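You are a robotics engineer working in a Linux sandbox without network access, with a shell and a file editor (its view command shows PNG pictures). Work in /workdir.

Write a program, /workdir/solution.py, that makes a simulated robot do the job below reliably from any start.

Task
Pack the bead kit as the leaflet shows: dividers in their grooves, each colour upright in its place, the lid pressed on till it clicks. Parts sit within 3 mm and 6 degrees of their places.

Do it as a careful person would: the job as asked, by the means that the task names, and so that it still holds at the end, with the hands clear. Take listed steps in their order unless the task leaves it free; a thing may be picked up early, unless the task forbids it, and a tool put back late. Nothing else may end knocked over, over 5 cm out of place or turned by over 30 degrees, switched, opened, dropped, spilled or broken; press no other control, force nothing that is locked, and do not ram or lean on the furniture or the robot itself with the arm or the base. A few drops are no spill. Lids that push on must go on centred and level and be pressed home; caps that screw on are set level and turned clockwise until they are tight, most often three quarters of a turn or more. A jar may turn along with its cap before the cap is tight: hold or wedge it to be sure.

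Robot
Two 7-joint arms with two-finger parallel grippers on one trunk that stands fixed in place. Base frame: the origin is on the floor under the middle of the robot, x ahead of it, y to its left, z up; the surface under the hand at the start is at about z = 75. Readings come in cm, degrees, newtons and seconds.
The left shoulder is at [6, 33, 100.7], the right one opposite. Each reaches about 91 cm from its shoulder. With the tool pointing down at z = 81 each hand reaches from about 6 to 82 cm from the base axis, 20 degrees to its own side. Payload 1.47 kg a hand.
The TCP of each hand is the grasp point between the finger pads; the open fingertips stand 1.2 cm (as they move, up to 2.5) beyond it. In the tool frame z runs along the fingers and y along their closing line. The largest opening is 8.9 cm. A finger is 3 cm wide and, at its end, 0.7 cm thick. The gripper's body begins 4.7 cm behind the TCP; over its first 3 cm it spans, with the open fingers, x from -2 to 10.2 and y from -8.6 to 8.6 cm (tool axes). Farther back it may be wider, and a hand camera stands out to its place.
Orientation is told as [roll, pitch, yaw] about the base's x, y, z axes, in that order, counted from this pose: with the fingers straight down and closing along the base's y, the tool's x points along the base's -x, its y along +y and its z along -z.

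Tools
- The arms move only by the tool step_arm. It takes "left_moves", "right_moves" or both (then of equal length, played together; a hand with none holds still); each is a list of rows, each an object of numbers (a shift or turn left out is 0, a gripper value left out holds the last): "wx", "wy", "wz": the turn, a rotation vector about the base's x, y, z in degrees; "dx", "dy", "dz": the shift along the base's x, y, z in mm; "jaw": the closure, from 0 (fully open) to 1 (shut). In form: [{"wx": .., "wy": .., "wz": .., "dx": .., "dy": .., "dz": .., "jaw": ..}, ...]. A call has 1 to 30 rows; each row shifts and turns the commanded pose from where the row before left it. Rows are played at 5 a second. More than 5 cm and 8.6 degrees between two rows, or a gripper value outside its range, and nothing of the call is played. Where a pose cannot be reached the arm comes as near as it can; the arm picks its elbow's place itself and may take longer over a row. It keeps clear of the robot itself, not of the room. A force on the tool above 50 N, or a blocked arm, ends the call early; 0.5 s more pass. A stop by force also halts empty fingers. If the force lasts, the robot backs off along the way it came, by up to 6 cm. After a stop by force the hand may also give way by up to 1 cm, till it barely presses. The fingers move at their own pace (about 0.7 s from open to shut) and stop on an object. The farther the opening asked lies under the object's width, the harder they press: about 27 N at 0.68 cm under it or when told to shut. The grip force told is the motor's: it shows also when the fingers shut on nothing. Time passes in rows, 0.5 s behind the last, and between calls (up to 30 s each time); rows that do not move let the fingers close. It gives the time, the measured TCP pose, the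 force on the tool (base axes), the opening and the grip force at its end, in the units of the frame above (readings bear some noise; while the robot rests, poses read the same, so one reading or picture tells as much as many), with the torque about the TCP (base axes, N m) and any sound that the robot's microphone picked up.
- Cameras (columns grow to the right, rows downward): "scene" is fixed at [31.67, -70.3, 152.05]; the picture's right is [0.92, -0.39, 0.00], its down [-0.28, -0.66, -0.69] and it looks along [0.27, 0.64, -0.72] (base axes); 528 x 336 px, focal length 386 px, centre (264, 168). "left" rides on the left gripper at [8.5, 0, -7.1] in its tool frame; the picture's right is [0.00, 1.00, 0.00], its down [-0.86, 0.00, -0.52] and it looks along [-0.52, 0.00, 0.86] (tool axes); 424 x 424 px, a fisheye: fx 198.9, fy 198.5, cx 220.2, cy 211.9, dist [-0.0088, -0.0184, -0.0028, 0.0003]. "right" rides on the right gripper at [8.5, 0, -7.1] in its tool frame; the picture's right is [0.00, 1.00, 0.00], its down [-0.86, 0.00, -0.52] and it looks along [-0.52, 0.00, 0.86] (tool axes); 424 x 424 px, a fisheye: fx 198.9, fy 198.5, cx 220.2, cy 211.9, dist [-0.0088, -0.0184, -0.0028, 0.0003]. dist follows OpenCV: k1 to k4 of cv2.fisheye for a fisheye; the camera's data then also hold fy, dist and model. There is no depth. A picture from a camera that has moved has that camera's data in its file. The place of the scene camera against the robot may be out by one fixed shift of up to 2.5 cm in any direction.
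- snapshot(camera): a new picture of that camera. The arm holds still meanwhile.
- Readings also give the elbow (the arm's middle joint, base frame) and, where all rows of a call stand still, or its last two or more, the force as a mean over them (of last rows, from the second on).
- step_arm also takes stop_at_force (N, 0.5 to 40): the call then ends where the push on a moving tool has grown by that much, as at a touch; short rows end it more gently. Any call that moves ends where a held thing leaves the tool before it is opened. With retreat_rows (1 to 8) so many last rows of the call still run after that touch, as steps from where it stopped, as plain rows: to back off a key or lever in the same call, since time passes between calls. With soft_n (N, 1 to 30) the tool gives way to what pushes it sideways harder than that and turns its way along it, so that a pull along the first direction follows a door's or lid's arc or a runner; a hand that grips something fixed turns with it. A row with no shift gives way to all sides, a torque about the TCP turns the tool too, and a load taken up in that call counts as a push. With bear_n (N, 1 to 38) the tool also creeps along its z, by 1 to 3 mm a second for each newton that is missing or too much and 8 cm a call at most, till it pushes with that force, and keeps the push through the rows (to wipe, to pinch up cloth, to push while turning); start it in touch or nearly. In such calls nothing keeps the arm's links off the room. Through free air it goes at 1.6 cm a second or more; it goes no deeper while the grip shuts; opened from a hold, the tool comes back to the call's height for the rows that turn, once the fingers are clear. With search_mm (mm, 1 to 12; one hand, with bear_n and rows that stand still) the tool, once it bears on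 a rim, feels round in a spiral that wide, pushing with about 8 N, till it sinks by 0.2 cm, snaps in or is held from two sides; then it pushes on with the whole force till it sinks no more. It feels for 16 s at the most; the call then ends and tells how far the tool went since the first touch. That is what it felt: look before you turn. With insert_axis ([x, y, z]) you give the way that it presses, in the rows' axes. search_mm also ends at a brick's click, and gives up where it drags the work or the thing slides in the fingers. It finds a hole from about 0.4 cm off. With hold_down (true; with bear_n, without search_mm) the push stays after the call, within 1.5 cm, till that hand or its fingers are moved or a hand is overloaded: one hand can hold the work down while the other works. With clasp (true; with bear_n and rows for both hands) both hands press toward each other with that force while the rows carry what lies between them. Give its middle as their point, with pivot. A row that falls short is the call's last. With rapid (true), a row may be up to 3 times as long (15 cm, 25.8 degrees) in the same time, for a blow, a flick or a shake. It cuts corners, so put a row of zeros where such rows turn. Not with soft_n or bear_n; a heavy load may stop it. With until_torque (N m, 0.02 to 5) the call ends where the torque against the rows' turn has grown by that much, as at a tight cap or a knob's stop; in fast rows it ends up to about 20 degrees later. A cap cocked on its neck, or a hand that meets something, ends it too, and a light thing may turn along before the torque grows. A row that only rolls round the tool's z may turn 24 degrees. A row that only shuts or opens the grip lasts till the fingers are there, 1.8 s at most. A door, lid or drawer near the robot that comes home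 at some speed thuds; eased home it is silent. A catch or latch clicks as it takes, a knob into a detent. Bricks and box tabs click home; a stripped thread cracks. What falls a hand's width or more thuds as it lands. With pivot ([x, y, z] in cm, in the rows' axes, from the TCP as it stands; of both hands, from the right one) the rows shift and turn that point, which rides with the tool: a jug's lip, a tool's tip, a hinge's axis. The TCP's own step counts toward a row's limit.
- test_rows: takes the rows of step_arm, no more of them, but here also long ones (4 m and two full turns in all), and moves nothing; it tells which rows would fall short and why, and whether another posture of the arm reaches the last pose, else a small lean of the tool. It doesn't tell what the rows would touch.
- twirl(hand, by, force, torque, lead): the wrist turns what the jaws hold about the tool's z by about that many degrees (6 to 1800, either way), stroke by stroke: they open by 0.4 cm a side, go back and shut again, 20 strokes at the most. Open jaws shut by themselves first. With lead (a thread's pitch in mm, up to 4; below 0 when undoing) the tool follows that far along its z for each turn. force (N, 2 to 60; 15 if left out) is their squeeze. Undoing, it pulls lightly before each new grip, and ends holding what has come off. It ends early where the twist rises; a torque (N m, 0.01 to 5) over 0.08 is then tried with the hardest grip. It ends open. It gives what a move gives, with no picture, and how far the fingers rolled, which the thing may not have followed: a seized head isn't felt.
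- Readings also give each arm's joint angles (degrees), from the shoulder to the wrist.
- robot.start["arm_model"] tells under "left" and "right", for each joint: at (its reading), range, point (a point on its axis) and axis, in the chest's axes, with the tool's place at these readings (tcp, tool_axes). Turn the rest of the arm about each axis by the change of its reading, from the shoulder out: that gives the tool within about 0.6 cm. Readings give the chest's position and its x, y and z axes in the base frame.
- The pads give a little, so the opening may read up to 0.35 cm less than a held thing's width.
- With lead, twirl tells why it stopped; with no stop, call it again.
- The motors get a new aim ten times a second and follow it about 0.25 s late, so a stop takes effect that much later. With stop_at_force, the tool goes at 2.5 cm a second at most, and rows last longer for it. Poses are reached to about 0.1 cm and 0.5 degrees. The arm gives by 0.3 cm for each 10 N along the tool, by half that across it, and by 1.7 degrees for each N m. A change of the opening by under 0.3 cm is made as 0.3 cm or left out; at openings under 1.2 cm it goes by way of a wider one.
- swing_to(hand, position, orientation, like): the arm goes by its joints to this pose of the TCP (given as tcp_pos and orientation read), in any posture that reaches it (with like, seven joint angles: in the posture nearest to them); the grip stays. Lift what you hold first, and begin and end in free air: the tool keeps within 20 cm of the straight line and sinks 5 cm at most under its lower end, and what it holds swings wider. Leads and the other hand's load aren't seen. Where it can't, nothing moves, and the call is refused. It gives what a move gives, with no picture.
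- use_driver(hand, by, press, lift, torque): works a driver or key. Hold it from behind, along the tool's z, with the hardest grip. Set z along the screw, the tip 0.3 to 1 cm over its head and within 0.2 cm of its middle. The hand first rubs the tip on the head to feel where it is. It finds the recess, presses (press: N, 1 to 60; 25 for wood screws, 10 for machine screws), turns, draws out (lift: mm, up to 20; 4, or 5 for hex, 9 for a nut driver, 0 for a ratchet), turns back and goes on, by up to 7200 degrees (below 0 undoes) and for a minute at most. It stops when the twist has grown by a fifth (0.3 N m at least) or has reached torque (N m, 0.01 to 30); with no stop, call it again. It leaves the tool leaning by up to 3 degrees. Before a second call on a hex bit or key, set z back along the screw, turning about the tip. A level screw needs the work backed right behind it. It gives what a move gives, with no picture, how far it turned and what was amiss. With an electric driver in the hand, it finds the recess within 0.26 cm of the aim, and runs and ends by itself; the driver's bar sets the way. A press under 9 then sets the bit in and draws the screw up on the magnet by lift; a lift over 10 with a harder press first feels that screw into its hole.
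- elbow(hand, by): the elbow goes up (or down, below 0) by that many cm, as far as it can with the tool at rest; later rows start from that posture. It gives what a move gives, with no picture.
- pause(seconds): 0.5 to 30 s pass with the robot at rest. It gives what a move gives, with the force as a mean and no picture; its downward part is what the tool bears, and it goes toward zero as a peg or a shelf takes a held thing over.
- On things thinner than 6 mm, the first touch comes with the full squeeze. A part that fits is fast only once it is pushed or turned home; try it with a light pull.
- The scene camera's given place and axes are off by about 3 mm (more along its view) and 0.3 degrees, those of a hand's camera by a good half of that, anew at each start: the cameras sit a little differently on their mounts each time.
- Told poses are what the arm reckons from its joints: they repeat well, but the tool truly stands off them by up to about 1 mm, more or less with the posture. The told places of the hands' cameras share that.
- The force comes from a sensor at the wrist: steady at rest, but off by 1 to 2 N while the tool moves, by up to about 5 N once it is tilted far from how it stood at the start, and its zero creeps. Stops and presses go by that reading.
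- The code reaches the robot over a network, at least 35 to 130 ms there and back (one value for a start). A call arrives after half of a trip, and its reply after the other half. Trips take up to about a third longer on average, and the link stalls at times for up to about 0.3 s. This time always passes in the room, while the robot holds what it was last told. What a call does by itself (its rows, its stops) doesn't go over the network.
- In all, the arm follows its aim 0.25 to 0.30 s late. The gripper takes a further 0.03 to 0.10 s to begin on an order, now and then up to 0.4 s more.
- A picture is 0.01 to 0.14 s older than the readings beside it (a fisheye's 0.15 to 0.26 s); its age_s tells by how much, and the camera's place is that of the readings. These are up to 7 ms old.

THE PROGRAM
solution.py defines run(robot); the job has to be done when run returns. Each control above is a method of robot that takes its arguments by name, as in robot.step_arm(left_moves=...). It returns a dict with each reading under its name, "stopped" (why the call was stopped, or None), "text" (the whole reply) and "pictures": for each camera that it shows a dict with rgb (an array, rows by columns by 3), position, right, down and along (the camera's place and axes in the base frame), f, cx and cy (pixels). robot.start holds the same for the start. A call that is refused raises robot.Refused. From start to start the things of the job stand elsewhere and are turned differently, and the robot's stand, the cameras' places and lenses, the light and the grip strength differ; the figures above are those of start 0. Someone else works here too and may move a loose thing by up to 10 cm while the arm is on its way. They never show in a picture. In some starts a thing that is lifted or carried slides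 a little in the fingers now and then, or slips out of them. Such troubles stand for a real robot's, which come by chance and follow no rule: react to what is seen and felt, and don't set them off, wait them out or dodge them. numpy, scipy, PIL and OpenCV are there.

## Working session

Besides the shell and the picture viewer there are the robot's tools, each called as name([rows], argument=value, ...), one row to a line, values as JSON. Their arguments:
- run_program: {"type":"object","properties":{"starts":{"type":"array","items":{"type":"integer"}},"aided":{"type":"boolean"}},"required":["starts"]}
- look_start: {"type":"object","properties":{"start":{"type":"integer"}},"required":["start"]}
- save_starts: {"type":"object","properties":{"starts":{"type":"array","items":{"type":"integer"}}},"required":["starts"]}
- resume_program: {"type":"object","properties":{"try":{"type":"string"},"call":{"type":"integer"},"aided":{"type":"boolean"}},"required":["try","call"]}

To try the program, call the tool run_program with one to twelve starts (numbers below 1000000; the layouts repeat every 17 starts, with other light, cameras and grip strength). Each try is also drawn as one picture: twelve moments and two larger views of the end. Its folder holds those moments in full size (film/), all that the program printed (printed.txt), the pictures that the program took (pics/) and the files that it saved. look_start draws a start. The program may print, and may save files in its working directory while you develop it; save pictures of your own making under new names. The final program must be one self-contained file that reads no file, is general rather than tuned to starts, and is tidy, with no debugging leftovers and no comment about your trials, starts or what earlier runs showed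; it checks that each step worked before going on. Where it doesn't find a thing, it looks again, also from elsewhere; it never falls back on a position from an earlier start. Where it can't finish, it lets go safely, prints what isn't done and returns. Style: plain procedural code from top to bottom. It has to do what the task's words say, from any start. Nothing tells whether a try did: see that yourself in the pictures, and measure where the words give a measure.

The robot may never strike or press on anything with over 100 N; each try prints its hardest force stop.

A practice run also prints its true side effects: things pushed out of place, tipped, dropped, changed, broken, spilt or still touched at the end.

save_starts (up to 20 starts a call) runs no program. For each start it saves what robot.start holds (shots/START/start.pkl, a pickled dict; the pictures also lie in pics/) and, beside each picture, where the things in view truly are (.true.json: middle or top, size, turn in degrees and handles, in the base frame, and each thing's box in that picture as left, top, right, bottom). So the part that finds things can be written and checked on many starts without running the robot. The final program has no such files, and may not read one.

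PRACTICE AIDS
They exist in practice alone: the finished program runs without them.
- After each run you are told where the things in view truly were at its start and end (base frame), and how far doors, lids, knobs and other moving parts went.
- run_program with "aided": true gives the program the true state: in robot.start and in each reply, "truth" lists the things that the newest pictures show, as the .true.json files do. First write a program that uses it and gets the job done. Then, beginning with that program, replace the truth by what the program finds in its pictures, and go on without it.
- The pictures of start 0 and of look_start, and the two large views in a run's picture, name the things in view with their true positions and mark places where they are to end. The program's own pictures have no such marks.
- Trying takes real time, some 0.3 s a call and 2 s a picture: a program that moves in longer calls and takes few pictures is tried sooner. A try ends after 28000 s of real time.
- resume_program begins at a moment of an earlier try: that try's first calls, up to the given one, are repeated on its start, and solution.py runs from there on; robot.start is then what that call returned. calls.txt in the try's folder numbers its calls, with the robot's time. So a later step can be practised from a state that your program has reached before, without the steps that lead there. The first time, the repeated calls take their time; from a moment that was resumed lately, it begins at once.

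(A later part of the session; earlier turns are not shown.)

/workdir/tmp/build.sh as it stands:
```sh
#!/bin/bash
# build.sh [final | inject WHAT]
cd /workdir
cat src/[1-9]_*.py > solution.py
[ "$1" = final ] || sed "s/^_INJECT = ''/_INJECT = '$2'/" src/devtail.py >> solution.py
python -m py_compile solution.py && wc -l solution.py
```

run_program(starts=[123,81,77,100,102,68,85,87,97,62], aided=true)

```text
start 123: the program ran to its end; ended at 131 s after 96 calls; force stops 0; side effects: none; picture: runs/050_start123/film.png
truly, at the start (base frame, cm): long divider middle [58.5, -10.0, 77.2], turned -90.0 degrees; short divider middle [52.0, 8.5, 77.2], turned 0.0 degrees; short divider middle [52.0, 12.5, 77.2], turned 0.0 degrees; short divider middle [52.0, 16.5, 77.2], turned 0.0 degrees; short divider middle [52.0, 20.5, 77.2], turned 0.0 degrees; pony bead pack middle [32.6, -35.7, 77.7], turned -39.0 degrees; pony bead pack middle [47.0, 28.2, 76.5], turned -28.0 degrees; pony bead pack middle [56.3, -27.0, 77.7], turned -80.0 degrees; pony bead pack middle [43.1, 8.8, 77.7], turned 150.0 degrees; elastic cord reel middle [37.5, -41.8, 77.7], turned 15.0 degrees; elastic cord reel middle [64.8, 22.8, 76.6], turned 92.0 degrees; pony bead pack middle [36.0, 13.5, 77.7], turned 28.0 degrees; pony bead pack middle [48.0, -29.2, 77.7], turned -32.0 degrees; pony bead pack middle [40.1, -50.1, 76.6], turned -4.0 degrees; pony bead pack middle [64.1, -39.2, 76.5], turned 45.0 degrees; bead kit lid middle [35.8, -10.0, 78.0], turned -90.0 degrees
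truly, at the end (base frame, cm): long divider middle [48.9, -9.9, 77.6], turned -90.0 degrees; short divider middle [52.0, 8.5, 77.2], turned 0.0 degrees; short divider middle [52.0, 12.5, 77.2], turned 0.0 degrees; short divider middle [52.0, 16.5, 77.2], turned 0.0 degrees; short divider middle [52.0, 20.5, 77.2], turned 0.0 degrees; pony bead pack middle [32.6, -35.7, 77.7], turned -39.0 degrees; pony bead pack middle [47.0, 28.2, 76.5], turned -28.0 degrees; pony bead pack middle [56.3, -27.0, 77.7], turned -80.0 degrees; pony bead pack middle [43.1, 8.8, 77.7], turned 150.0 degrees; elastic cord reel middle [37.5, -41.8, 77.7], turned 15.0 degrees; elastic cord reel middle [64.8, 22.8, 76.6], turned 92.0 degrees; pony bead pack middle [36.0, 13.5, 77.7], turned 28.0 degrees; pony bead pack middle [48.0, -29.2, 77.7], turned -32.0 degrees; pony bead pack middle [40.1, -50.1, 76.6], turned -4.0 degrees; pony bead pack middle [64.1, -39.2, 76.5], turned 45.0 degrees; bead kit lid middle [35.8, -10.0, 78.0], turned -90.0 degrees
elbow 45.5 time 131 pics 26 lift 0.02 0.04

start 81: the program ran to its end; ended at 137 s after 96 calls; force stops 0; side effects: none; picture: runs/050_start81/film.png
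truly, at the start (base frame, cm): long divider middle [63.5, 0.0, 77.2], turned -90.0 degrees; short divider middle [57.0, 18.5, 77.2], turned 0.0 degrees; short divider middle [57.0, 22.5, 77.2], turned 0.0 degrees; short divider middle [57.0, 26.5, 77.2], turned 0.0 degrees; short divider middle [57.0, 30.5, 77.2], turned 0.0 degrees; pony bead pack middle [61.2, -34.6, 77.7], turned -8.0 degrees; pony bead pack middle [41.0, 30.9, 77.7], turned -107.0 degrees; pony bead pack middle [62.5, -18.8, 77.7], turned 13.0 degrees; pony bead pack middle [39.3, 18.9, 77.7], turned 75.0 degrees; elastic cord reel middle [46.0, -35.5, 77.7], turned -33.0 degrees; elastic cord reel middle [49.3, 34.5, 77.7], turned 162.0 degrees; pony bead pack middle [64.0, 34.4, 77.7], turned 152.0 degrees; pony bead pack middle [51.0, -17.2, 77.7], turned 51.0 degrees; pony bead pack middle [70.0, -29.8, 76.6], turned 92.0 degrees; pony bead pack middle [59.7, -28.7, 77.7], turned -75.0 degrees; bead kit lid middle [40.8, 0.0, 78.0], turned -90.0 degrees
truly, at the end (base frame, cm): long divider middle [54.1, 0.0, 77.6], turned -90.0 degrees; short divider middle [57.0, 18.5, 77.2], turned 0.0 degrees; short divider middle [57.0, 22.5, 77.2], turned 0.0 degrees; short divider middle [57.0, 26.5, 77.2], turned 0.0 degrees; short divider middle [57.0, 30.5, 77.2], turned 0.0 degrees; pony bead pack middle [61.2, -34.6, 77.7], turned -8.0 degrees; pony bead pack middle [41.0, 30.9, 77.7], turned -107.0 degrees; pony bead pack middle [62.5, -18.8, 77.7], turned 13.0 degrees; pony bead pack middle [39.3, 18.9, 77.7], turned 75.0 degrees; elastic cord reel middle [46.0, -35.5, 77.7], turned -33.0 degrees; elastic cord reel middle [49.3, 34.5, 77.7], turned 162.0 degrees; pony bead pack middle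 [64.0, 34.4, 77.7], turned 152.0 degrees; pony bead pack middle [51.0, -17.2, 77.7], turned 51.0 degrees; pony bead pack middle [70.0, -29.8, 76.6], turned 92.0 degrees; pony bead pack middle [59.7, -28.7, 77.7], turned -75.0 degrees; bead kit lid middle [40.8, 0.0, 78.0], turned -90.0 degrees
elbow 34.3 time 137 pics 26 lift 0.05 0.05

start 77: the program ran to its end; ended at 138 s after 94 calls; force stops 0; side effects: none; picture: runs/050_start77/film.png
truly, at the start (base frame, cm): long divider middle [58.5, 0.0, 77.2], turned -90.0 degrees; short divider middle [52.0, 18.5, 77.2], turned 0.0 degrees; short divider middle [52.0, 22.5, 77.2], turned 0.0 degrees; short divider middle [52.0, 26.5, 77.2], turned 0.0 degrees; short divider middle [52.0, 30.5, 77.2], turned 0.0 degrees; pony bead pack middle [55.5, -35.1, 77.7], turned 95.0 degrees; pony bead pack middle [36.2, 28.0, 77.7], turned -74.0 degrees; pony bead pack middle [46.9, -18.8, 77.7], turned 173.0 degrees; pony bead pack middle [32.7, 34.0, 77.7], turned 62.0 degrees; elastic cord reel middle [40.5, -27.1, 77.7], turned -149.0 degrees; elastic cord reel middle [30.4, 20.6, 77.7], turned -18.0 degrees; pony bead pack middle [57.6, 34.8, 77.7], turned 51.0 degrees; pony bead pack middle [42.0, -18.5, 77.7], turned -90.0 degrees; pony bead pack middle [36.4, -21.2, 77.7], turned -19.0 degrees; pony bead pack middle [63.8, -29.1, 76.5], turned 115.0 degrees; bead kit lid middle [35.8, 0.0, 78.0], turned -90.0 degrees
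truly, at the end (base frame, cm): long divider middle [49.0, 0.0, 77.6], turned -90.0 degrees; short divider middle [52.0, 18.5, 77.2], turned 0.0 degrees; short divider middle [52.0, 22.5, 77.2], turned 0.0 degrees; short divider middle [52.0, 26.5, 77.2], turned 0.0 degrees; short divider middle [52.0, 30.5, 77.2], turned 0.0 degrees; pony bead pack middle [55.5, -35.1, 77.7], turned 95.0 degrees; pony bead pack middle [36.2, 28.0, 77.7], turned -74.0 degrees; pony bead pack middle [46.9, -18.8, 77.7], turned 173.0 degrees; pony bead pack middle [32.7, 34.0, 77.7], turned 62.0 degrees; elastic cord reel middle [40.5, -27.1, 77.7], turned -149.0 degrees; elastic cord reel middle [30.4, 20.6, 77.7], turned -18.0 degrees; pony bead pack middle [57.6, 34.8, 77.7], turned 51.0 degrees; pony bead pack middle [42.0, -18.5, 77.7], turned -90.0 degrees; pony bead pack middle [36.4, -21.2, 77.7], turned -19.0 degrees; pony bead pack middle [63.8, -29.1, 76.5], turned 115.0 degrees; bead kit lid middle [35.8, 0.0, 78.0], turned -90.0 degrees
elbow 36.0 time 138 pics 26 lift -0.04 0.02

start 100: the program ran to its end; ended at 137 s after 97 calls; force stops 0; side effects: none; picture: runs/050_start100/film.png
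truly, at the start (base frame, cm): long divider middle [68.5, 0.0, 77.2], turned -90.0 degrees; short divider middle [62.0, 18.5, 77.2], turned 0.0 degrees; short divider middle [62.0, 22.5, 77.2], turned 0.0 degrees; short divider middle [62.0, 26.5, 77.2], turned 0.0 degrees; short divider middle [62.0, 30.5, 77.2], turned 0.0 degrees; pony bead pack middle [43.5, -24.7, 77.7], turned 130.0 degrees; pony bead pack middle [37.8, 26.3, 77.0], turned 66.0 degrees; pony bead pack middle [62.7, -15.9, 77.7], turned -172.0 degrees; pony bead pack middle [58.6, 37.7, 76.5], turned 79.0 degrees; elastic cord reel middle [59.9, -23.5, 77.7], turned -72.0 degrees; elastic cord reel middle [37.8, 17.3, 77.0], turned -140.0 degrees; pony bead pack middle [48.8, 19.5, 77.7], turned 38.0 degrees; pony bead pack middle [42.8, -19.0, 77.7], turned 17.0 degrees; pony bead pack middle [54.6, -34.3, 77.7], turned 45.0 degrees; pony bead pack middle [74.0, -26.2, 76.5], turned 106.0 degrees; bead kit lid middle [45.8, 0.0, 78.0], turned -90.0 degrees
truly, at the end (base frame, cm): long divider middle [59.1, 0.0, 77.6], turned -90.0 degrees; short divider middle [62.0, 18.5, 77.2], turned 0.0 degrees; short divider middle [62.0, 22.5, 77.2], turned 0.0 degrees; short divider middle [62.0, 26.5, 77.2], turned 0.0 degrees; short divider middle [62.0, 30.5, 77.2], turned 0.0 degrees; pony bead pack middle [43.5, -24.7, 77.7], turned 130.0 degrees; pony bead pack middle [37.8, 26.3, 77.0], turned 66.0 degrees; pony bead pack middle [62.7, -15.9, 77.7], turned -172.0 degrees; pony bead pack middle [58.6, 37.7, 76.5], turned 79.0 degrees; elastic cord reel middle [59.9, -23.5, 77.7], turned -72.0 degrees; elastic cord reel middle [37.8, 17.3, 77.0], turned -140.0 degrees; pony bead pack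 middle [48.8, 19.5, 77.7], turned 38.0 degrees; pony bead pack middle [42.8, -19.0, 77.7], turned 17.0 degrees; pony bead pack middle [54.6, -34.3, 77.7], turned 45.0 degrees; pony bead pack middle [74.0, -26.2, 76.5], turned 106.0 degrees; bead kit lid middle [45.8, 0.0, 78.0], turned -90.0 degrees
elbow 32.6 time 136 pics 26 lift 0.05 0.07

start 102: the program ran to its end; ended at 135 s after 96 calls; force stops 0; side effects: none; picture: runs/050_start102/film.png
truly, at the start (base frame, cm): long divider middle [73.5, -10.0, 77.2], turned -90.0 degrees; short divider middle [67.0, 8.5, 77.2], turned 0.0 degrees; short divider middle [67.0, 12.5, 77.2], turned 0.0 degrees; short divider middle [67.0, 16.5, 77.2], turned 0.0 degrees; short divider middle [67.0, 20.5, 77.2], turned 0.0 degrees; pony bead pack middle [50.7, -33.2, 77.7], turned 13.0 degrees; pony bead pack middle [56.4, 25.3, 77.7], turned 141.0 degrees; pony bead pack middle [73.8, -25.7, 77.7], turned 146.0 degrees; pony bead pack middle [64.9, 27.6, 76.5], turned 128.0 degrees; elastic cord reel middle [52.5, -40.6, 77.7], turned 134.0 degrees; elastic cord reel middle [56.1, 13.7, 77.7], turned -167.0 degrees; pony bead pack middle [45.9, 20.1, 77.7], turned -163.0 degrees; pony bead pack middle [48.9, -26.4, 77.7], turned -17.0 degrees; pony bead pack middle [59.4, -32.9, 77.7], turned -128.0 degrees; pony bead pack middle [71.2, -33.1, 77.7], turned -84.0 degrees; bead kit lid middle [50.8, -10.0, 78.0], turned -90.0 degrees
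truly, at the end (base frame, cm): long divider middle [64.0, -10.0, 77.6], turned -90.0 degrees; short divider middle [67.0, 8.5, 77.2], turned 0.0 degrees; short divider middle [67.0, 12.5, 77.2], turned 0.0 degrees; short divider middle [67.0, 16.5, 77.2], turned 0.0 degrees; short divider middle [67.0, 20.5, 77.2], turned 0.0 degrees; pony bead pack middle [50.7, -33.2, 77.7], turned 13.0 degrees; pony bead pack middle [56.4, 25.3, 77.7], turned 141.0 degrees; pony bead pack middle [73.8, -25.7, 77.7], turned 146.0 degrees; pony bead pack middle [64.9, 27.6, 76.5], turned 128.0 degrees; elastic cord reel middle [52.5, -40.6, 77.7], turned 134.0 degrees; elastic cord reel middle [56.1, 13.7, 77.7], turned -167.0 degrees; pony bead pack middle [45.9, 20.1, 77.7], turned -163.0 degrees; pony bead pack middle [48.9, -26.4, 77.7], turned -17.0 degrees; pony bead pack middle [59.4, -32.9, 77.7], turned -128.0 degrees; pony bead pack middle [71.2, -33.1, 77.7], turned -84.0 degrees; bead kit lid middle [50.8, -10.0, 78.0], turned -90.0 degrees
elbow 42.6 time 135 pics 26 lift 0.06 0.05

start 68: the program ran to its end; ended at 140 s after 93 calls; force stops 0; side effects: none; picture: runs/050_start68/film.png
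truly, at the start (base frame, cm): long divider middle [73.5, -10.0, 77.2], turned -90.0 degrees; short divider middle [67.0, 8.5, 77.2], turned 0.0 degrees; short divider middle [67.0, 12.5, 77.2], turned 0.0 degrees; short divider middle [67.0, 16.5, 77.2], turned 0.0 degrees; short divider middle [67.0, 20.5, 77.2], turned 0.0 degrees; pony bead pack middle [50.7, -33.2, 77.7], turned 13.0 degrees; pony bead pack middle [56.4, 25.3, 77.7], turned 141.0 degrees; pony bead pack middle [73.8, -25.7, 77.7], turned 146.0 degrees; pony bead pack middle [64.9, 27.6, 76.5], turned 128.0 degrees; elastic cord reel middle [52.5, -40.6, 77.7], turned 134.0 degrees; elastic cord reel middle [56.1, 13.7, 77.7], turned -167.0 degrees; pony bead pack middle [45.9, 20.1, 77.7], turned -163.0 degrees; pony bead pack middle [48.9, -26.4, 77.7], turned -17.0 degrees; pony bead pack middle [59.4, -32.9, 77.7], turned -128.0 degrees; pony bead pack middle [71.2, -33.1, 77.7], turned -84.0 degrees; bead kit lid middle [50.8, -10.0, 78.0], turned -90.0 degrees
truly, at the end (base frame, cm): long divider middle [64.0, -10.0, 77.6], turned -90.0 degrees; short divider middle [67.0, 8.5, 77.2], turned 0.0 degrees; short divider middle [67.0, 12.5, 77.2], turned 0.0 degrees; short divider middle [67.0, 16.5, 77.2], turned 0.0 degrees; short divider middle [67.0, 20.5, 77.2], turned 0.0 degrees; pony bead pack middle [50.7, -33.2, 77.7], turned 13.0 degrees; pony bead pack middle [56.4, 25.3, 77.7], turned 141.0 degrees; pony bead pack middle [73.8, -25.7, 77.7], turned 146.0 degrees; pony bead pack middle [64.9, 27.6, 76.5], turned 128.0 degrees; elastic cord reel middle [52.5, -40.6, 77.7], turned 134.0 degrees; elastic cord reel middle [56.1, 13.7, 77.7], turned -167.0 degrees; pony bead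 pack middle [45.9, 20.1, 77.7], turned -163.0 degrees; pony bead pack middle [48.9, -26.4, 77.7], turned -17.0 degrees; pony bead pack middle [59.4, -32.9, 77.7], turned -128.0 degrees; pony bead pack middle [71.2, -33.1, 77.7], turned -84.0 degrees; bead kit lid middle [50.8, -10.0, 78.0], turned -90.0 degrees
elbow 41.4 time 139 pics 26 lift 0.08 -0.00

start 85: the program ran to its end; ended at 146 s after 100 calls; force stops 0; side effects: none; picture: runs/050_start85/film.png
truly, at the start (base frame, cm): long divider middle [73.5, -10.0, 77.2], turned -90.0 degrees; short divider middle [67.0, 8.5, 77.2], turned 0.0 degrees; short divider middle [67.0, 12.5, 77.2], turned 0.0 degrees; short divider middle [67.0, 16.5, 77.2], turned 0.0 degrees; short divider middle [67.0, 20.5, 77.2], turned 0.0 degrees; pony bead pack middle [50.7, -33.2, 77.7], turned 13.0 degrees; pony bead pack middle [56.4, 25.3, 77.7], turned 141.0 degrees; pony bead pack middle [73.8, -25.7, 77.7], turned 146.0 degrees; pony bead pack middle [64.9, 27.6, 76.5], turned 128.0 degrees; elastic cord reel middle [52.5, -40.6, 77.7], turned 134.0 degrees; elastic cord reel middle [56.1, 13.7, 77.7], turned -167.0 degrees; pony bead pack middle [45.9, 20.1, 77.7], turned -163.0 degrees; pony bead pack middle [48.9, -26.4, 77.7], turned -17.0 degrees; pony bead pack middle [59.4, -32.9, 77.7], turned -128.0 degrees; pony bead pack middle [71.2, -33.1, 77.7], turned -84.0 degrees; bead kit lid middle [50.8, -10.0, 78.0], turned -90.0 degrees
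truly, at the end (base frame, cm): long divider middle [64.0, -9.9, 77.6], turned -90.0 degrees; short divider middle [67.0, 8.5, 77.2], turned 0.0 degrees; short divider middle [67.0, 12.5, 77.2], turned 0.0 degrees; short divider middle [67.0, 16.5, 77.2], turned 0.0 degrees; short divider middle [67.0, 20.5, 77.2], turned 0.0 degrees; pony bead pack middle [50.7, -33.2, 77.7], turned 13.0 degrees; pony bead pack middle [56.4, 25.3, 77.7], turned 141.0 degrees; pony bead pack middle [73.8, -25.7, 77.7], turned 146.0 degrees; pony bead pack middle [64.9, 27.6, 76.5], turned 128.0 degrees; elastic cord reel middle [52.5, -40.6, 77.7], turned 134.0 degrees; elastic cord reel middle [56.1, 13.7, 77.7], turned -167.0 degrees; pony bead pack middle [45.9, 20.1, 77.7], turned -163.0 degrees; pony bead pack middle [48.9, -26.4, 77.7], turned -17.0 degrees; pony bead pack middle [59.4, -32.9, 77.7], turned -128.0 degrees; pony bead pack middle [71.2, -33.1, 77.7], turned -84.0 degrees; bead kit lid middle [50.8, -10.0, 78.0], turned -90.0 degrees
elbow 41.8 time 146 pics 26 lift 0.02 0.01

start 87: the program ran to its end; ended at 136 s after 97 calls; force stops 0; side effects: none; picture: runs/050_start87/film.png
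truly, at the start (base frame, cm): long divider middle [63.5, 5.0, 77.2], turned -90.0 degrees; short divider middle [57.0, 23.5, 77.2], turned 0.0 degrees; short divider middle [57.0, 27.5, 77.2], turned 0.0 degrees; short divider middle [57.0, 31.5, 77.2], turned 0.0 degrees; short divider middle [57.0, 35.5, 77.2], turned 0.0 degrees; pony bead pack middle [60.4, -29.1, 77.7], turned 115.0 degrees; pony bead pack middle [35.8, 32.1, 77.7], turned 103.0 degrees; pony bead pack middle [57.2, -14.2, 77.7], turned 144.0 degrees; pony bead pack middle [36.5, 22.5, 77.7], turned -74.0 degrees; elastic cord reel middle [41.6, -26.8, 77.7], turned -21.0 degrees; elastic cord reel middle [55.8, 40.0, 77.7], turned -115.0 degrees; pony bead pack middle [64.6, 40.8, 77.7], turned 89.0 degrees; pony bead pack middle [40.2, -13.4, 77.7], turned 108.0 degrees; pony bead pack middle [52.1, -24.4, 77.7], turned 10.0 degrees; pony bead pack middle [65.1, -20.2, 77.7], turned -131.0 degrees; bead kit lid middle [40.8, 5.0, 78.0], turned -90.0 degrees
truly, at the end (base frame, cm): long divider middle [54.0, 4.9, 77.6], turned -90.0 degrees; short divider middle [57.0, 23.5, 77.2], turned 0.0 degrees; short divider middle [57.0, 27.5, 77.2], turned 0.0 degrees; short divider middle [57.0, 31.5, 77.2], turned 0.0 degrees; short divider middle [57.0, 35.5, 77.2], turned 0.0 degrees; pony bead pack middle [60.4, -29.1, 77.7], turned 115.0 degrees; pony bead pack middle [35.8, 32.1, 77.7], turned 103.0 degrees; pony bead pack middle [57.2, -14.2, 77.7], turned 144.0 degrees; pony bead pack middle [36.5, 22.5, 77.7], turned -74.0 degrees; elastic cord reel middle [41.6, -26.8, 77.7], turned -21.0 degrees; elastic cord reel middle [55.8, 40.0, 77.7], turned -115.0 degrees; pony bead pack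 middle [64.6, 40.8, 77.7], turned 89.0 degrees; pony bead pack middle [40.2, -13.4, 77.7], turned 108.0 degrees; pony bead pack middle [52.1, -24.4, 77.7], turned 10.0 degrees; pony bead pack middle [65.1, -20.2, 77.7], turned -131.0 degrees; bead kit lid middle [40.8, 5.0, 78.0], turned -90.0 degrees
elbow 30.6 time 136 pics 26 lift 0.05 0.01

start 97: the program ran to its end; ended at 137 s after 96 calls; force stops 0; side effects: none; picture: runs/050_start97/film.png
truly, at the start (base frame, cm): long divider middle [73.5, -10.0, 77.2], turned -90.0 degrees; short divider middle [67.0, 8.5, 77.2], turned 0.0 degrees; short divider middle [67.0, 12.5, 77.2], turned 0.0 degrees; short divider middle [67.0, 16.5, 77.2], turned 0.0 degrees; short divider middle [67.0, 20.5, 77.2], turned 0.0 degrees; pony bead pack middle [72.2, -44.0, 77.7], turned 55.0 degrees; pony bead pack middle [55.0, 10.8, 77.7], turned -100.0 degrees; pony bead pack middle [70.5, -28.5, 77.7], turned -90.0 degrees; pony bead pack middle [47.1, 18.8, 77.7], turned -84.0 degrees; elastic cord reel middle [53.6, -42.7, 77.7], turned -77.0 degrees; elastic cord reel middle [61.9, 25.6, 77.7], turned 124.0 degrees; pony bead pack middle [54.7, 25.1, 77.7], turned -98.0 degrees; pony bead pack middle [59.1, -26.7, 77.7], turned 162.0 degrees; pony bead pack middle [50.3, -32.6, 77.7], turned 39.0 degrees; pony bead pack middle [71.0, -37.2, 77.7], turned 101.0 degrees; bead kit lid middle [50.8, -10.0, 78.0], turned -90.0 degrees
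truly, at the end (base frame, cm): long divider middle [64.1, -9.9, 77.6], turned -90.0 degrees; short divider middle [67.0, 8.5, 77.2], turned 0.0 degrees; short divider middle [67.0, 12.5, 77.2], turned 0.0 degrees; short divider middle [67.0, 16.5, 77.2], turned 0.0 degrees; short divider middle [67.0, 20.5, 77.2], turned 0.0 degrees; pony bead pack middle [72.2, -44.0, 77.7], turned 55.0 degrees; pony bead pack middle [55.0, 10.8, 77.7], turned -100.0 degrees; pony bead pack middle [70.5, -28.5, 77.7], turned -90.0 degrees; pony bead pack middle [47.1, 18.8, 77.7], turned -84.0 degrees; elastic cord reel middle [53.6, -42.7, 77.7], turned -77.0 degrees; elastic cord reel middle [61.9, 25.6, 77.7], turned 124.0 degrees; pony bead pack middle [54.7, 25.1, 77.7], turned -98.0 degrees; pony bead pack middle [59.1, -26.7, 77.7], turned 162.0 degrees; pony bead pack middle [50.3, -32.6, 77.7], turned 39.0 degrees; pony bead pack middle [71.0, -37.2, 77.7], turned 101.0 degrees; bead kit lid middle [50.8, -10.0, 78.0], turned -90.0 degrees
elbow 42.2 time 137 pics 26 lift -0.00 0.04

start 62: the program ran to its end; ended at 149 s after 98 calls; force stops 0; side effects: none; picture: runs/050_start62/film.png
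truly, at the start (base frame, cm): long divider middle [73.5, 10.0, 77.2], turned -90.0 degrees; short divider middle [67.0, 28.5, 77.2], turned 0.0 degrees; short divider middle [67.0, 32.5, 77.2], turned 0.0 degrees; short divider middle [67.0, 36.5, 77.2], turned 0.0 degrees; short divider middle [67.0, 40.5, 77.2], turned 0.0 degrees; pony bead pack middle [75.7, -21.5, 77.7], turned 10.0 degrees; pony bead pack middle [62.2, 45.9, 77.7], turned -127.0 degrees; pony bead pack middle [50.3, -8.7, 77.7], turned 17.0 degrees; pony bead pack middle [45.7, 28.2, 77.7], turned -128.0 degrees; elastic cord reel middle [59.1, -23.5, 77.7], turned 123.0 degrees; elastic cord reel middle [57.0, 40.1, 77.7], turned 163.0 degrees; pony bead pack middle [75.8, 43.1, 77.7], turned 68.0 degrees; pony bead pack middle [62.2, -8.4, 77.7], turned 28.0 degrees; pony bead pack middle [48.4, -19.0, 77.7], turned 174.0 degrees; pony bead pack middle [75.2, -11.2, 77.7], turned 90.0 degrees; bead kit lid middle [47.4, 9.9, 78.0], turned -88.0 degrees
truly, at the end (base frame, cm): long divider middle [64.0, 10.0, 77.6], turned -90.0 degrees; short divider middle [67.0, 28.5, 77.2], turned 0.0 degrees; short divider middle [67.0, 32.5, 77.2], turned 0.0 degrees; short divider middle [67.0, 36.5, 77.2], turned 0.0 degrees; short divider middle [67.0, 40.5, 77.2], turned 0.0 degrees; pony bead pack middle [75.7, -21.5, 77.7], turned 10.0 degrees; pony bead pack middle [62.2, 45.9, 77.7], turned -127.0 degrees; pony bead pack middle [50.3, -8.7, 77.7], turned 17.0 degrees; pony bead pack middle [45.7, 28.2, 77.7], turned -128.0 degrees; elastic cord reel middle [59.1, -23.5, 77.7], turned 123.0 degrees; elastic cord reel middle [57.0, 40.1, 77.7], turned 163.0 degrees; pony bead pack middle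 [75.8, 43.1, 77.7], turned 68.0 degrees; pony bead pack middle [62.2, -8.4, 77.7], turned 28.0 degrees; pony bead pack middle [48.4, -19.0, 77.7], turned 174.0 degrees; pony bead pack middle [75.2, -11.2, 77.7], turned 90.0 degrees; bead kit lid middle [47.4, 9.9, 78.0], turned -88.0 degrees
elbow 26.2 time 149 pics 26 lift 0.20 -0.04
```

```bash
cd /workdir && cp final_v1.py solution.py; cd tmp && python t86.py '050_*'; cd ..; for s in 85 62; do grep -A22 ">> feel_in" runs/050_start$s/log.txt | cut -c1-120 | head -18; grep -B12 ">> feel_in" runs/050_start$s/log.txt | grep -E "TRUTH|fit_outl"; done; grep -h "fit_outline.*79.8" runs/050_start85/log.txt | tail -5;  grep -h "fit_outline.*79.8" runs/050_start62/log.txt | tail -5
```

```text
050_start100 l X 68.5 Y   0 box x -0.10 -> -0.07 -> -0.10 yaw 0.07 -> 0.15 | tcp x -0.07 -0.08 yaw 90.0 90.0 roll -0.6 wig 0
050_start102 r X 73.5 Y -10 box x 0.02 -> -0.01 -> -0.03 yaw 0.17 -> 0.19 | tcp x -0.01 -0.02 yaw -89.9 -90.0 roll 0.0 wig 0
050_start123 r X 58.5 Y -10 box x -0.06 -> -0.11 -> -0.14 yaw -0.06 -> -0.07 | tcp x -0.08 -0.06 yaw -89.9 -89.9 roll 0.0 wig 0
/050_start62 l X 73.5 Y  10 box x -0.18 -> -0.17 -> -0.15 yaw -0.03 -> -0.17 | tcp x -0.19 -0.10 yaw 89.9 89.9 roll 0.3 wig 0
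/050_start68 r X 73.5 Y -10 box x -0.02 -> -0.04 -> -0.03 yaw -0.18 -> -0.17 | tcp x -0.02 -0.01 yaw -89.8 -89.8 roll 0.1 wig 0
/050_start77 l X 58.5 Y   0 box x 0.03 -> -0.02 -> 0.02 yaw 0.16 -> 0.07 | tcp x 0.04 0.03 yaw 90.3 90.3 roll -0.3 wig 0
/050_start81 r X 63.5 Y   0 box x -0.08 -> -0.05 -> -0.05 yaw -0.35 -> -0.22 | tcp x -0.05 -0.05 yaw -89.8 -89.9 roll 0.3 wig 0
/050_start85 r X 73.5 Y -10 box x 0.03 -> -0.02 -> 0.04 yaw -0.52 -> -0.41 | tcp x 0.08 0.06 yaw -90.8 -90.8 roll -0.2 wig 2
/050_start87 l X 63.5 Y   5 box x -0.02 -> 0.00 -> -0.01 yaw 0.02 -> -0.01 | tcp x -0.04 -0.01 yaw 89.8 89.8 roll 0.0 wig 0
/050_start97 r X 73.5 Y -10 box x -0.01 -> 0.01 -> 0.02 yaw -0.15 -> -0.22 | tcp x 0.07 0.05 yaw -90.2 -90.2 roll -0.2 wig 0
>> feel_in (right, [ 64.01 -12.58  80.28   0.    10.   -90.41], 3.60, 0.50)
   104 r [64.04, -12.6, 84.74] [0.2, 9.8, -90.3] F [-0.1, -0.6, 0.4] op 0.24 ey -28.49 j3 6.6 j7 -77.5   
   106 r [63.96, -12.54, 84.35] [-0.2, 10.0, -90.4] F [-0.3, -0.7, 0.4] op 0.24 ey -28.49 j3 6.8 j7 -77.7   
   106 r [64.08, -12.59, 83.9] [-0.2, 10.0, -90.8] F [-0.1, -0.4, 0.3] op 0.24 ey -28.52 j3 6.7 j7 -77.4   
   110 r [64.06, -12.63, 81.12] [-0.2, 10.5, -90.8] F [-0.2, -0.9, 1.9] op 0.24 ey -28.4 j3 7.1 j7 -78.3  TOUCH 
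>> wiggle (right, [ 64.01 -12.58  80.28   0.    10.   -90.41], 0.12)
   116 r [63.99, -12.53, 81.0] [0.2, 9.8, -90.6] F [0.0, -0.2, 2.9] op 0.24 ey -28.19 j3 6.9 j7 -77.7   
   117 r [63.98, -12.55, 80.86] [0.2, 9.6, -90.5] F [0.2, -0.6, 0.3] op 0.24 ey -28.19 j3 6.8 j7 -77.6  TOUCH 
>> wiggle (right, [ 64.01 -12.58  80.28   0.    10.   -90.41], 0.20)
   123 r [64.0, -12.51, 80.73] [-0.1, 9.7, -90.7] F [-0.3, -0.1, 2.9] op 0.24 ey -28.2 j3 7.0 j7 -77.4   
   124 r [63.98, -12.53, 80.54] [-0.1, 9.5, -90.6] F [0.2, -0.8, 0.3] op 0.24 ey -28.22 j3 6.9 j7 -77.4  TOUCH 
   125 r [63.98, -12.51, 80.56] [0.2, 10.0, -90.6] F [-0.1, -0.5, 0.6] op 1.48 ey -28.29 j3 7.2 j7 -77.8   
>> divider_is_home (0)
   126 r [64.04, -12.54, 85.06] [0.0, 10.1, -90.7] F [-0.3, -0.5, 0.5] op 1.48 ey -28.7 j3 7.5 j7 -77.0   
   130 r [64.29, -9.86, 86.02] [-0.1, 0.7, -0.4] F [-0.2, -0.2, 0.2] op 5.48 ey -28.79 j3 21.1 j7 -149.7   
  snap 24 right
     TRUTH long divider [64.0, -9.9, 77.6] -90.0 0
  = fit_outline  -> ([63.98 -9.86 79.8  -0.78], 1.00) 
  = fit_outline  -> ([73.66 -9.87 78.2  -0.46], 1.00) 
     TRUTH long divider [64.1, -10.0, 82.5] -90.0 1
  = fit_outline  -> ([64.2  -9.84 79.8  -0.41], 1.00) 
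>> feel_in (left, [63.83 12.78 80.25  0.   10.   89.83], 3.60, 0.50)
   119 l [63.8, 12.76, 84.34] [-0.2, 10.0, 89.8] F [-0.1, -0.1, 0.0] op 0.24 ey 27.7 j3 1.9 j7 -80.5   
   120 l [63.82, 12.76, 83.95] [-0.2, 10.0, 89.8] F [0.1, 0.1, -0.1] op 0.24 ey 27.6 j3 2.0 j7 -80.6   
   122 l [63.81, 12.74, 83.53] [0.3, 9.8, 89.9] F [-0.3, -0.3, -0.1] op 0.24 ey 27.49 j3 1.9 j7 -80.4   
   125 l [63.9, 12.78, 80.06] [0.3, 9.8, 89.9] F [-0.6, -0.2, 0.1] op 0.24 ey 27.29 j3 2.4 j7 -81.1  TOUCH 
   126 l [63.9, 12.78, 80.07] [0.3, 9.8, 89.9] F [-0.5, -0.2, 0.0] op 1.49 ey 27.29 j3 2.4 j7 -81.1   
>> divider_is_home (0)
   128 l [63.9, 12.75, 84.81] [0.3, 9.8, 89.9] F [-0.1, -0.2, -0.3] op 1.49 ey 27.78 j3 2.4 j7 -79.8   
   132 l [63.89, 10.0, 85.77] [-0.1, -0.1, -0.2] F [-0.1, 0.1, -0.1] op 5.48 ey 28.1 j3 16.5 j7 -151.9   
  snap 24 left
     TRUTH long divider [64.0, 10.0, 77.6] -90.0 0
  = fit_outline  -> ([63.83 10.01 79.8  -0.32], 1.00) 
  = fit_outline  -> ([63.87 10.01 78.6  -0.28], 0.97) 
   134 l [63.96, 19.81, 84.78] [-0.1, -0.1, -0.2] F [-0.3, -0.2, -0.4] op 0.0 ey 31.29 j3 13.8 j7 -162.0   
   135 l [63.94, 19.8, 83.28] [-0.1, -0.1, -0.2] F [-0.2, 0.0, 0.2] op 0.0 ey 31.29 j3 13.6 j7 -161.7   
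   138 l [63.94, 19.81, 80.83] [-0.1, -0.1, -0.3] F [-0.5, 0.0, 0.8] op 0.0 ey 31.19 j3 13.4 j7 -161.2  TOUCH 
   139 l [63.88, 19.84, 84.82] [-0.1, -0.1, -0.3] F [-0.2, 0.0, 0.1] op 0.0 ey 31.39 j3 14.4 j7 -161.8   
   141 l [63.78, 0.2, 84.78] [0.0, 0.1, -0.2] F [-0.2, 0.4, 0.2] op 0.0 ey 23.49 j3 16.5 j7 -144.1   
  = fit_outline  -> ([73.34 10.06 78.2  -0.15], 1.00) 
     TRUTH long divider [63.9, 10.0, 82.4] -90.0 1
  = fit_outline  -> ([63.85 10.01 79.8  -0.17], 0.98) 
  = fit_outline  -> ([64.07 -9.92 79.8  -0.34], 1.00) 
  = fit_outline  -> ([64.03 -9.95 79.8  -0.52], 1.00) 
  = fit_outline  -> ([64.2  -9.84 79.8  -0.41], 1.00) 
  = fit_outline  -> ([63.98 -9.86 79.8  -0.78], 1.00) 
  = fit_outline  -> ([64.04 -9.86 79.8  -0.79], 1.00) 
  = fit_outline  -> ([64.08 10.01 79.8  -0.12], 1.00) 
  = fit_outline  -> ([63.82 10.05 79.8  -0.03], 1.00) 
  = fit_outline  -> ([63.85 10.01 79.8  -0.17], 0.98) 
  = fit_outline  -> ([63.83 10.01 79.8  -0.32], 1.00) 
  = fit_outline  -> ([63.85 10.   79.8  -0.17], 1.00) 
```

```bash
cd /workdir && tmp/build.sh final && awk 'length>100' solution.py | wc -l && tail -5 solution.py && cp solution.py final_v2.py
```

```text
1608 solution.py
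0
            break
    else:
        print('The kit is packed and its lid has clicked.')
    if state['busy']:
        attempt('moving clear', park, state['busy'])
```

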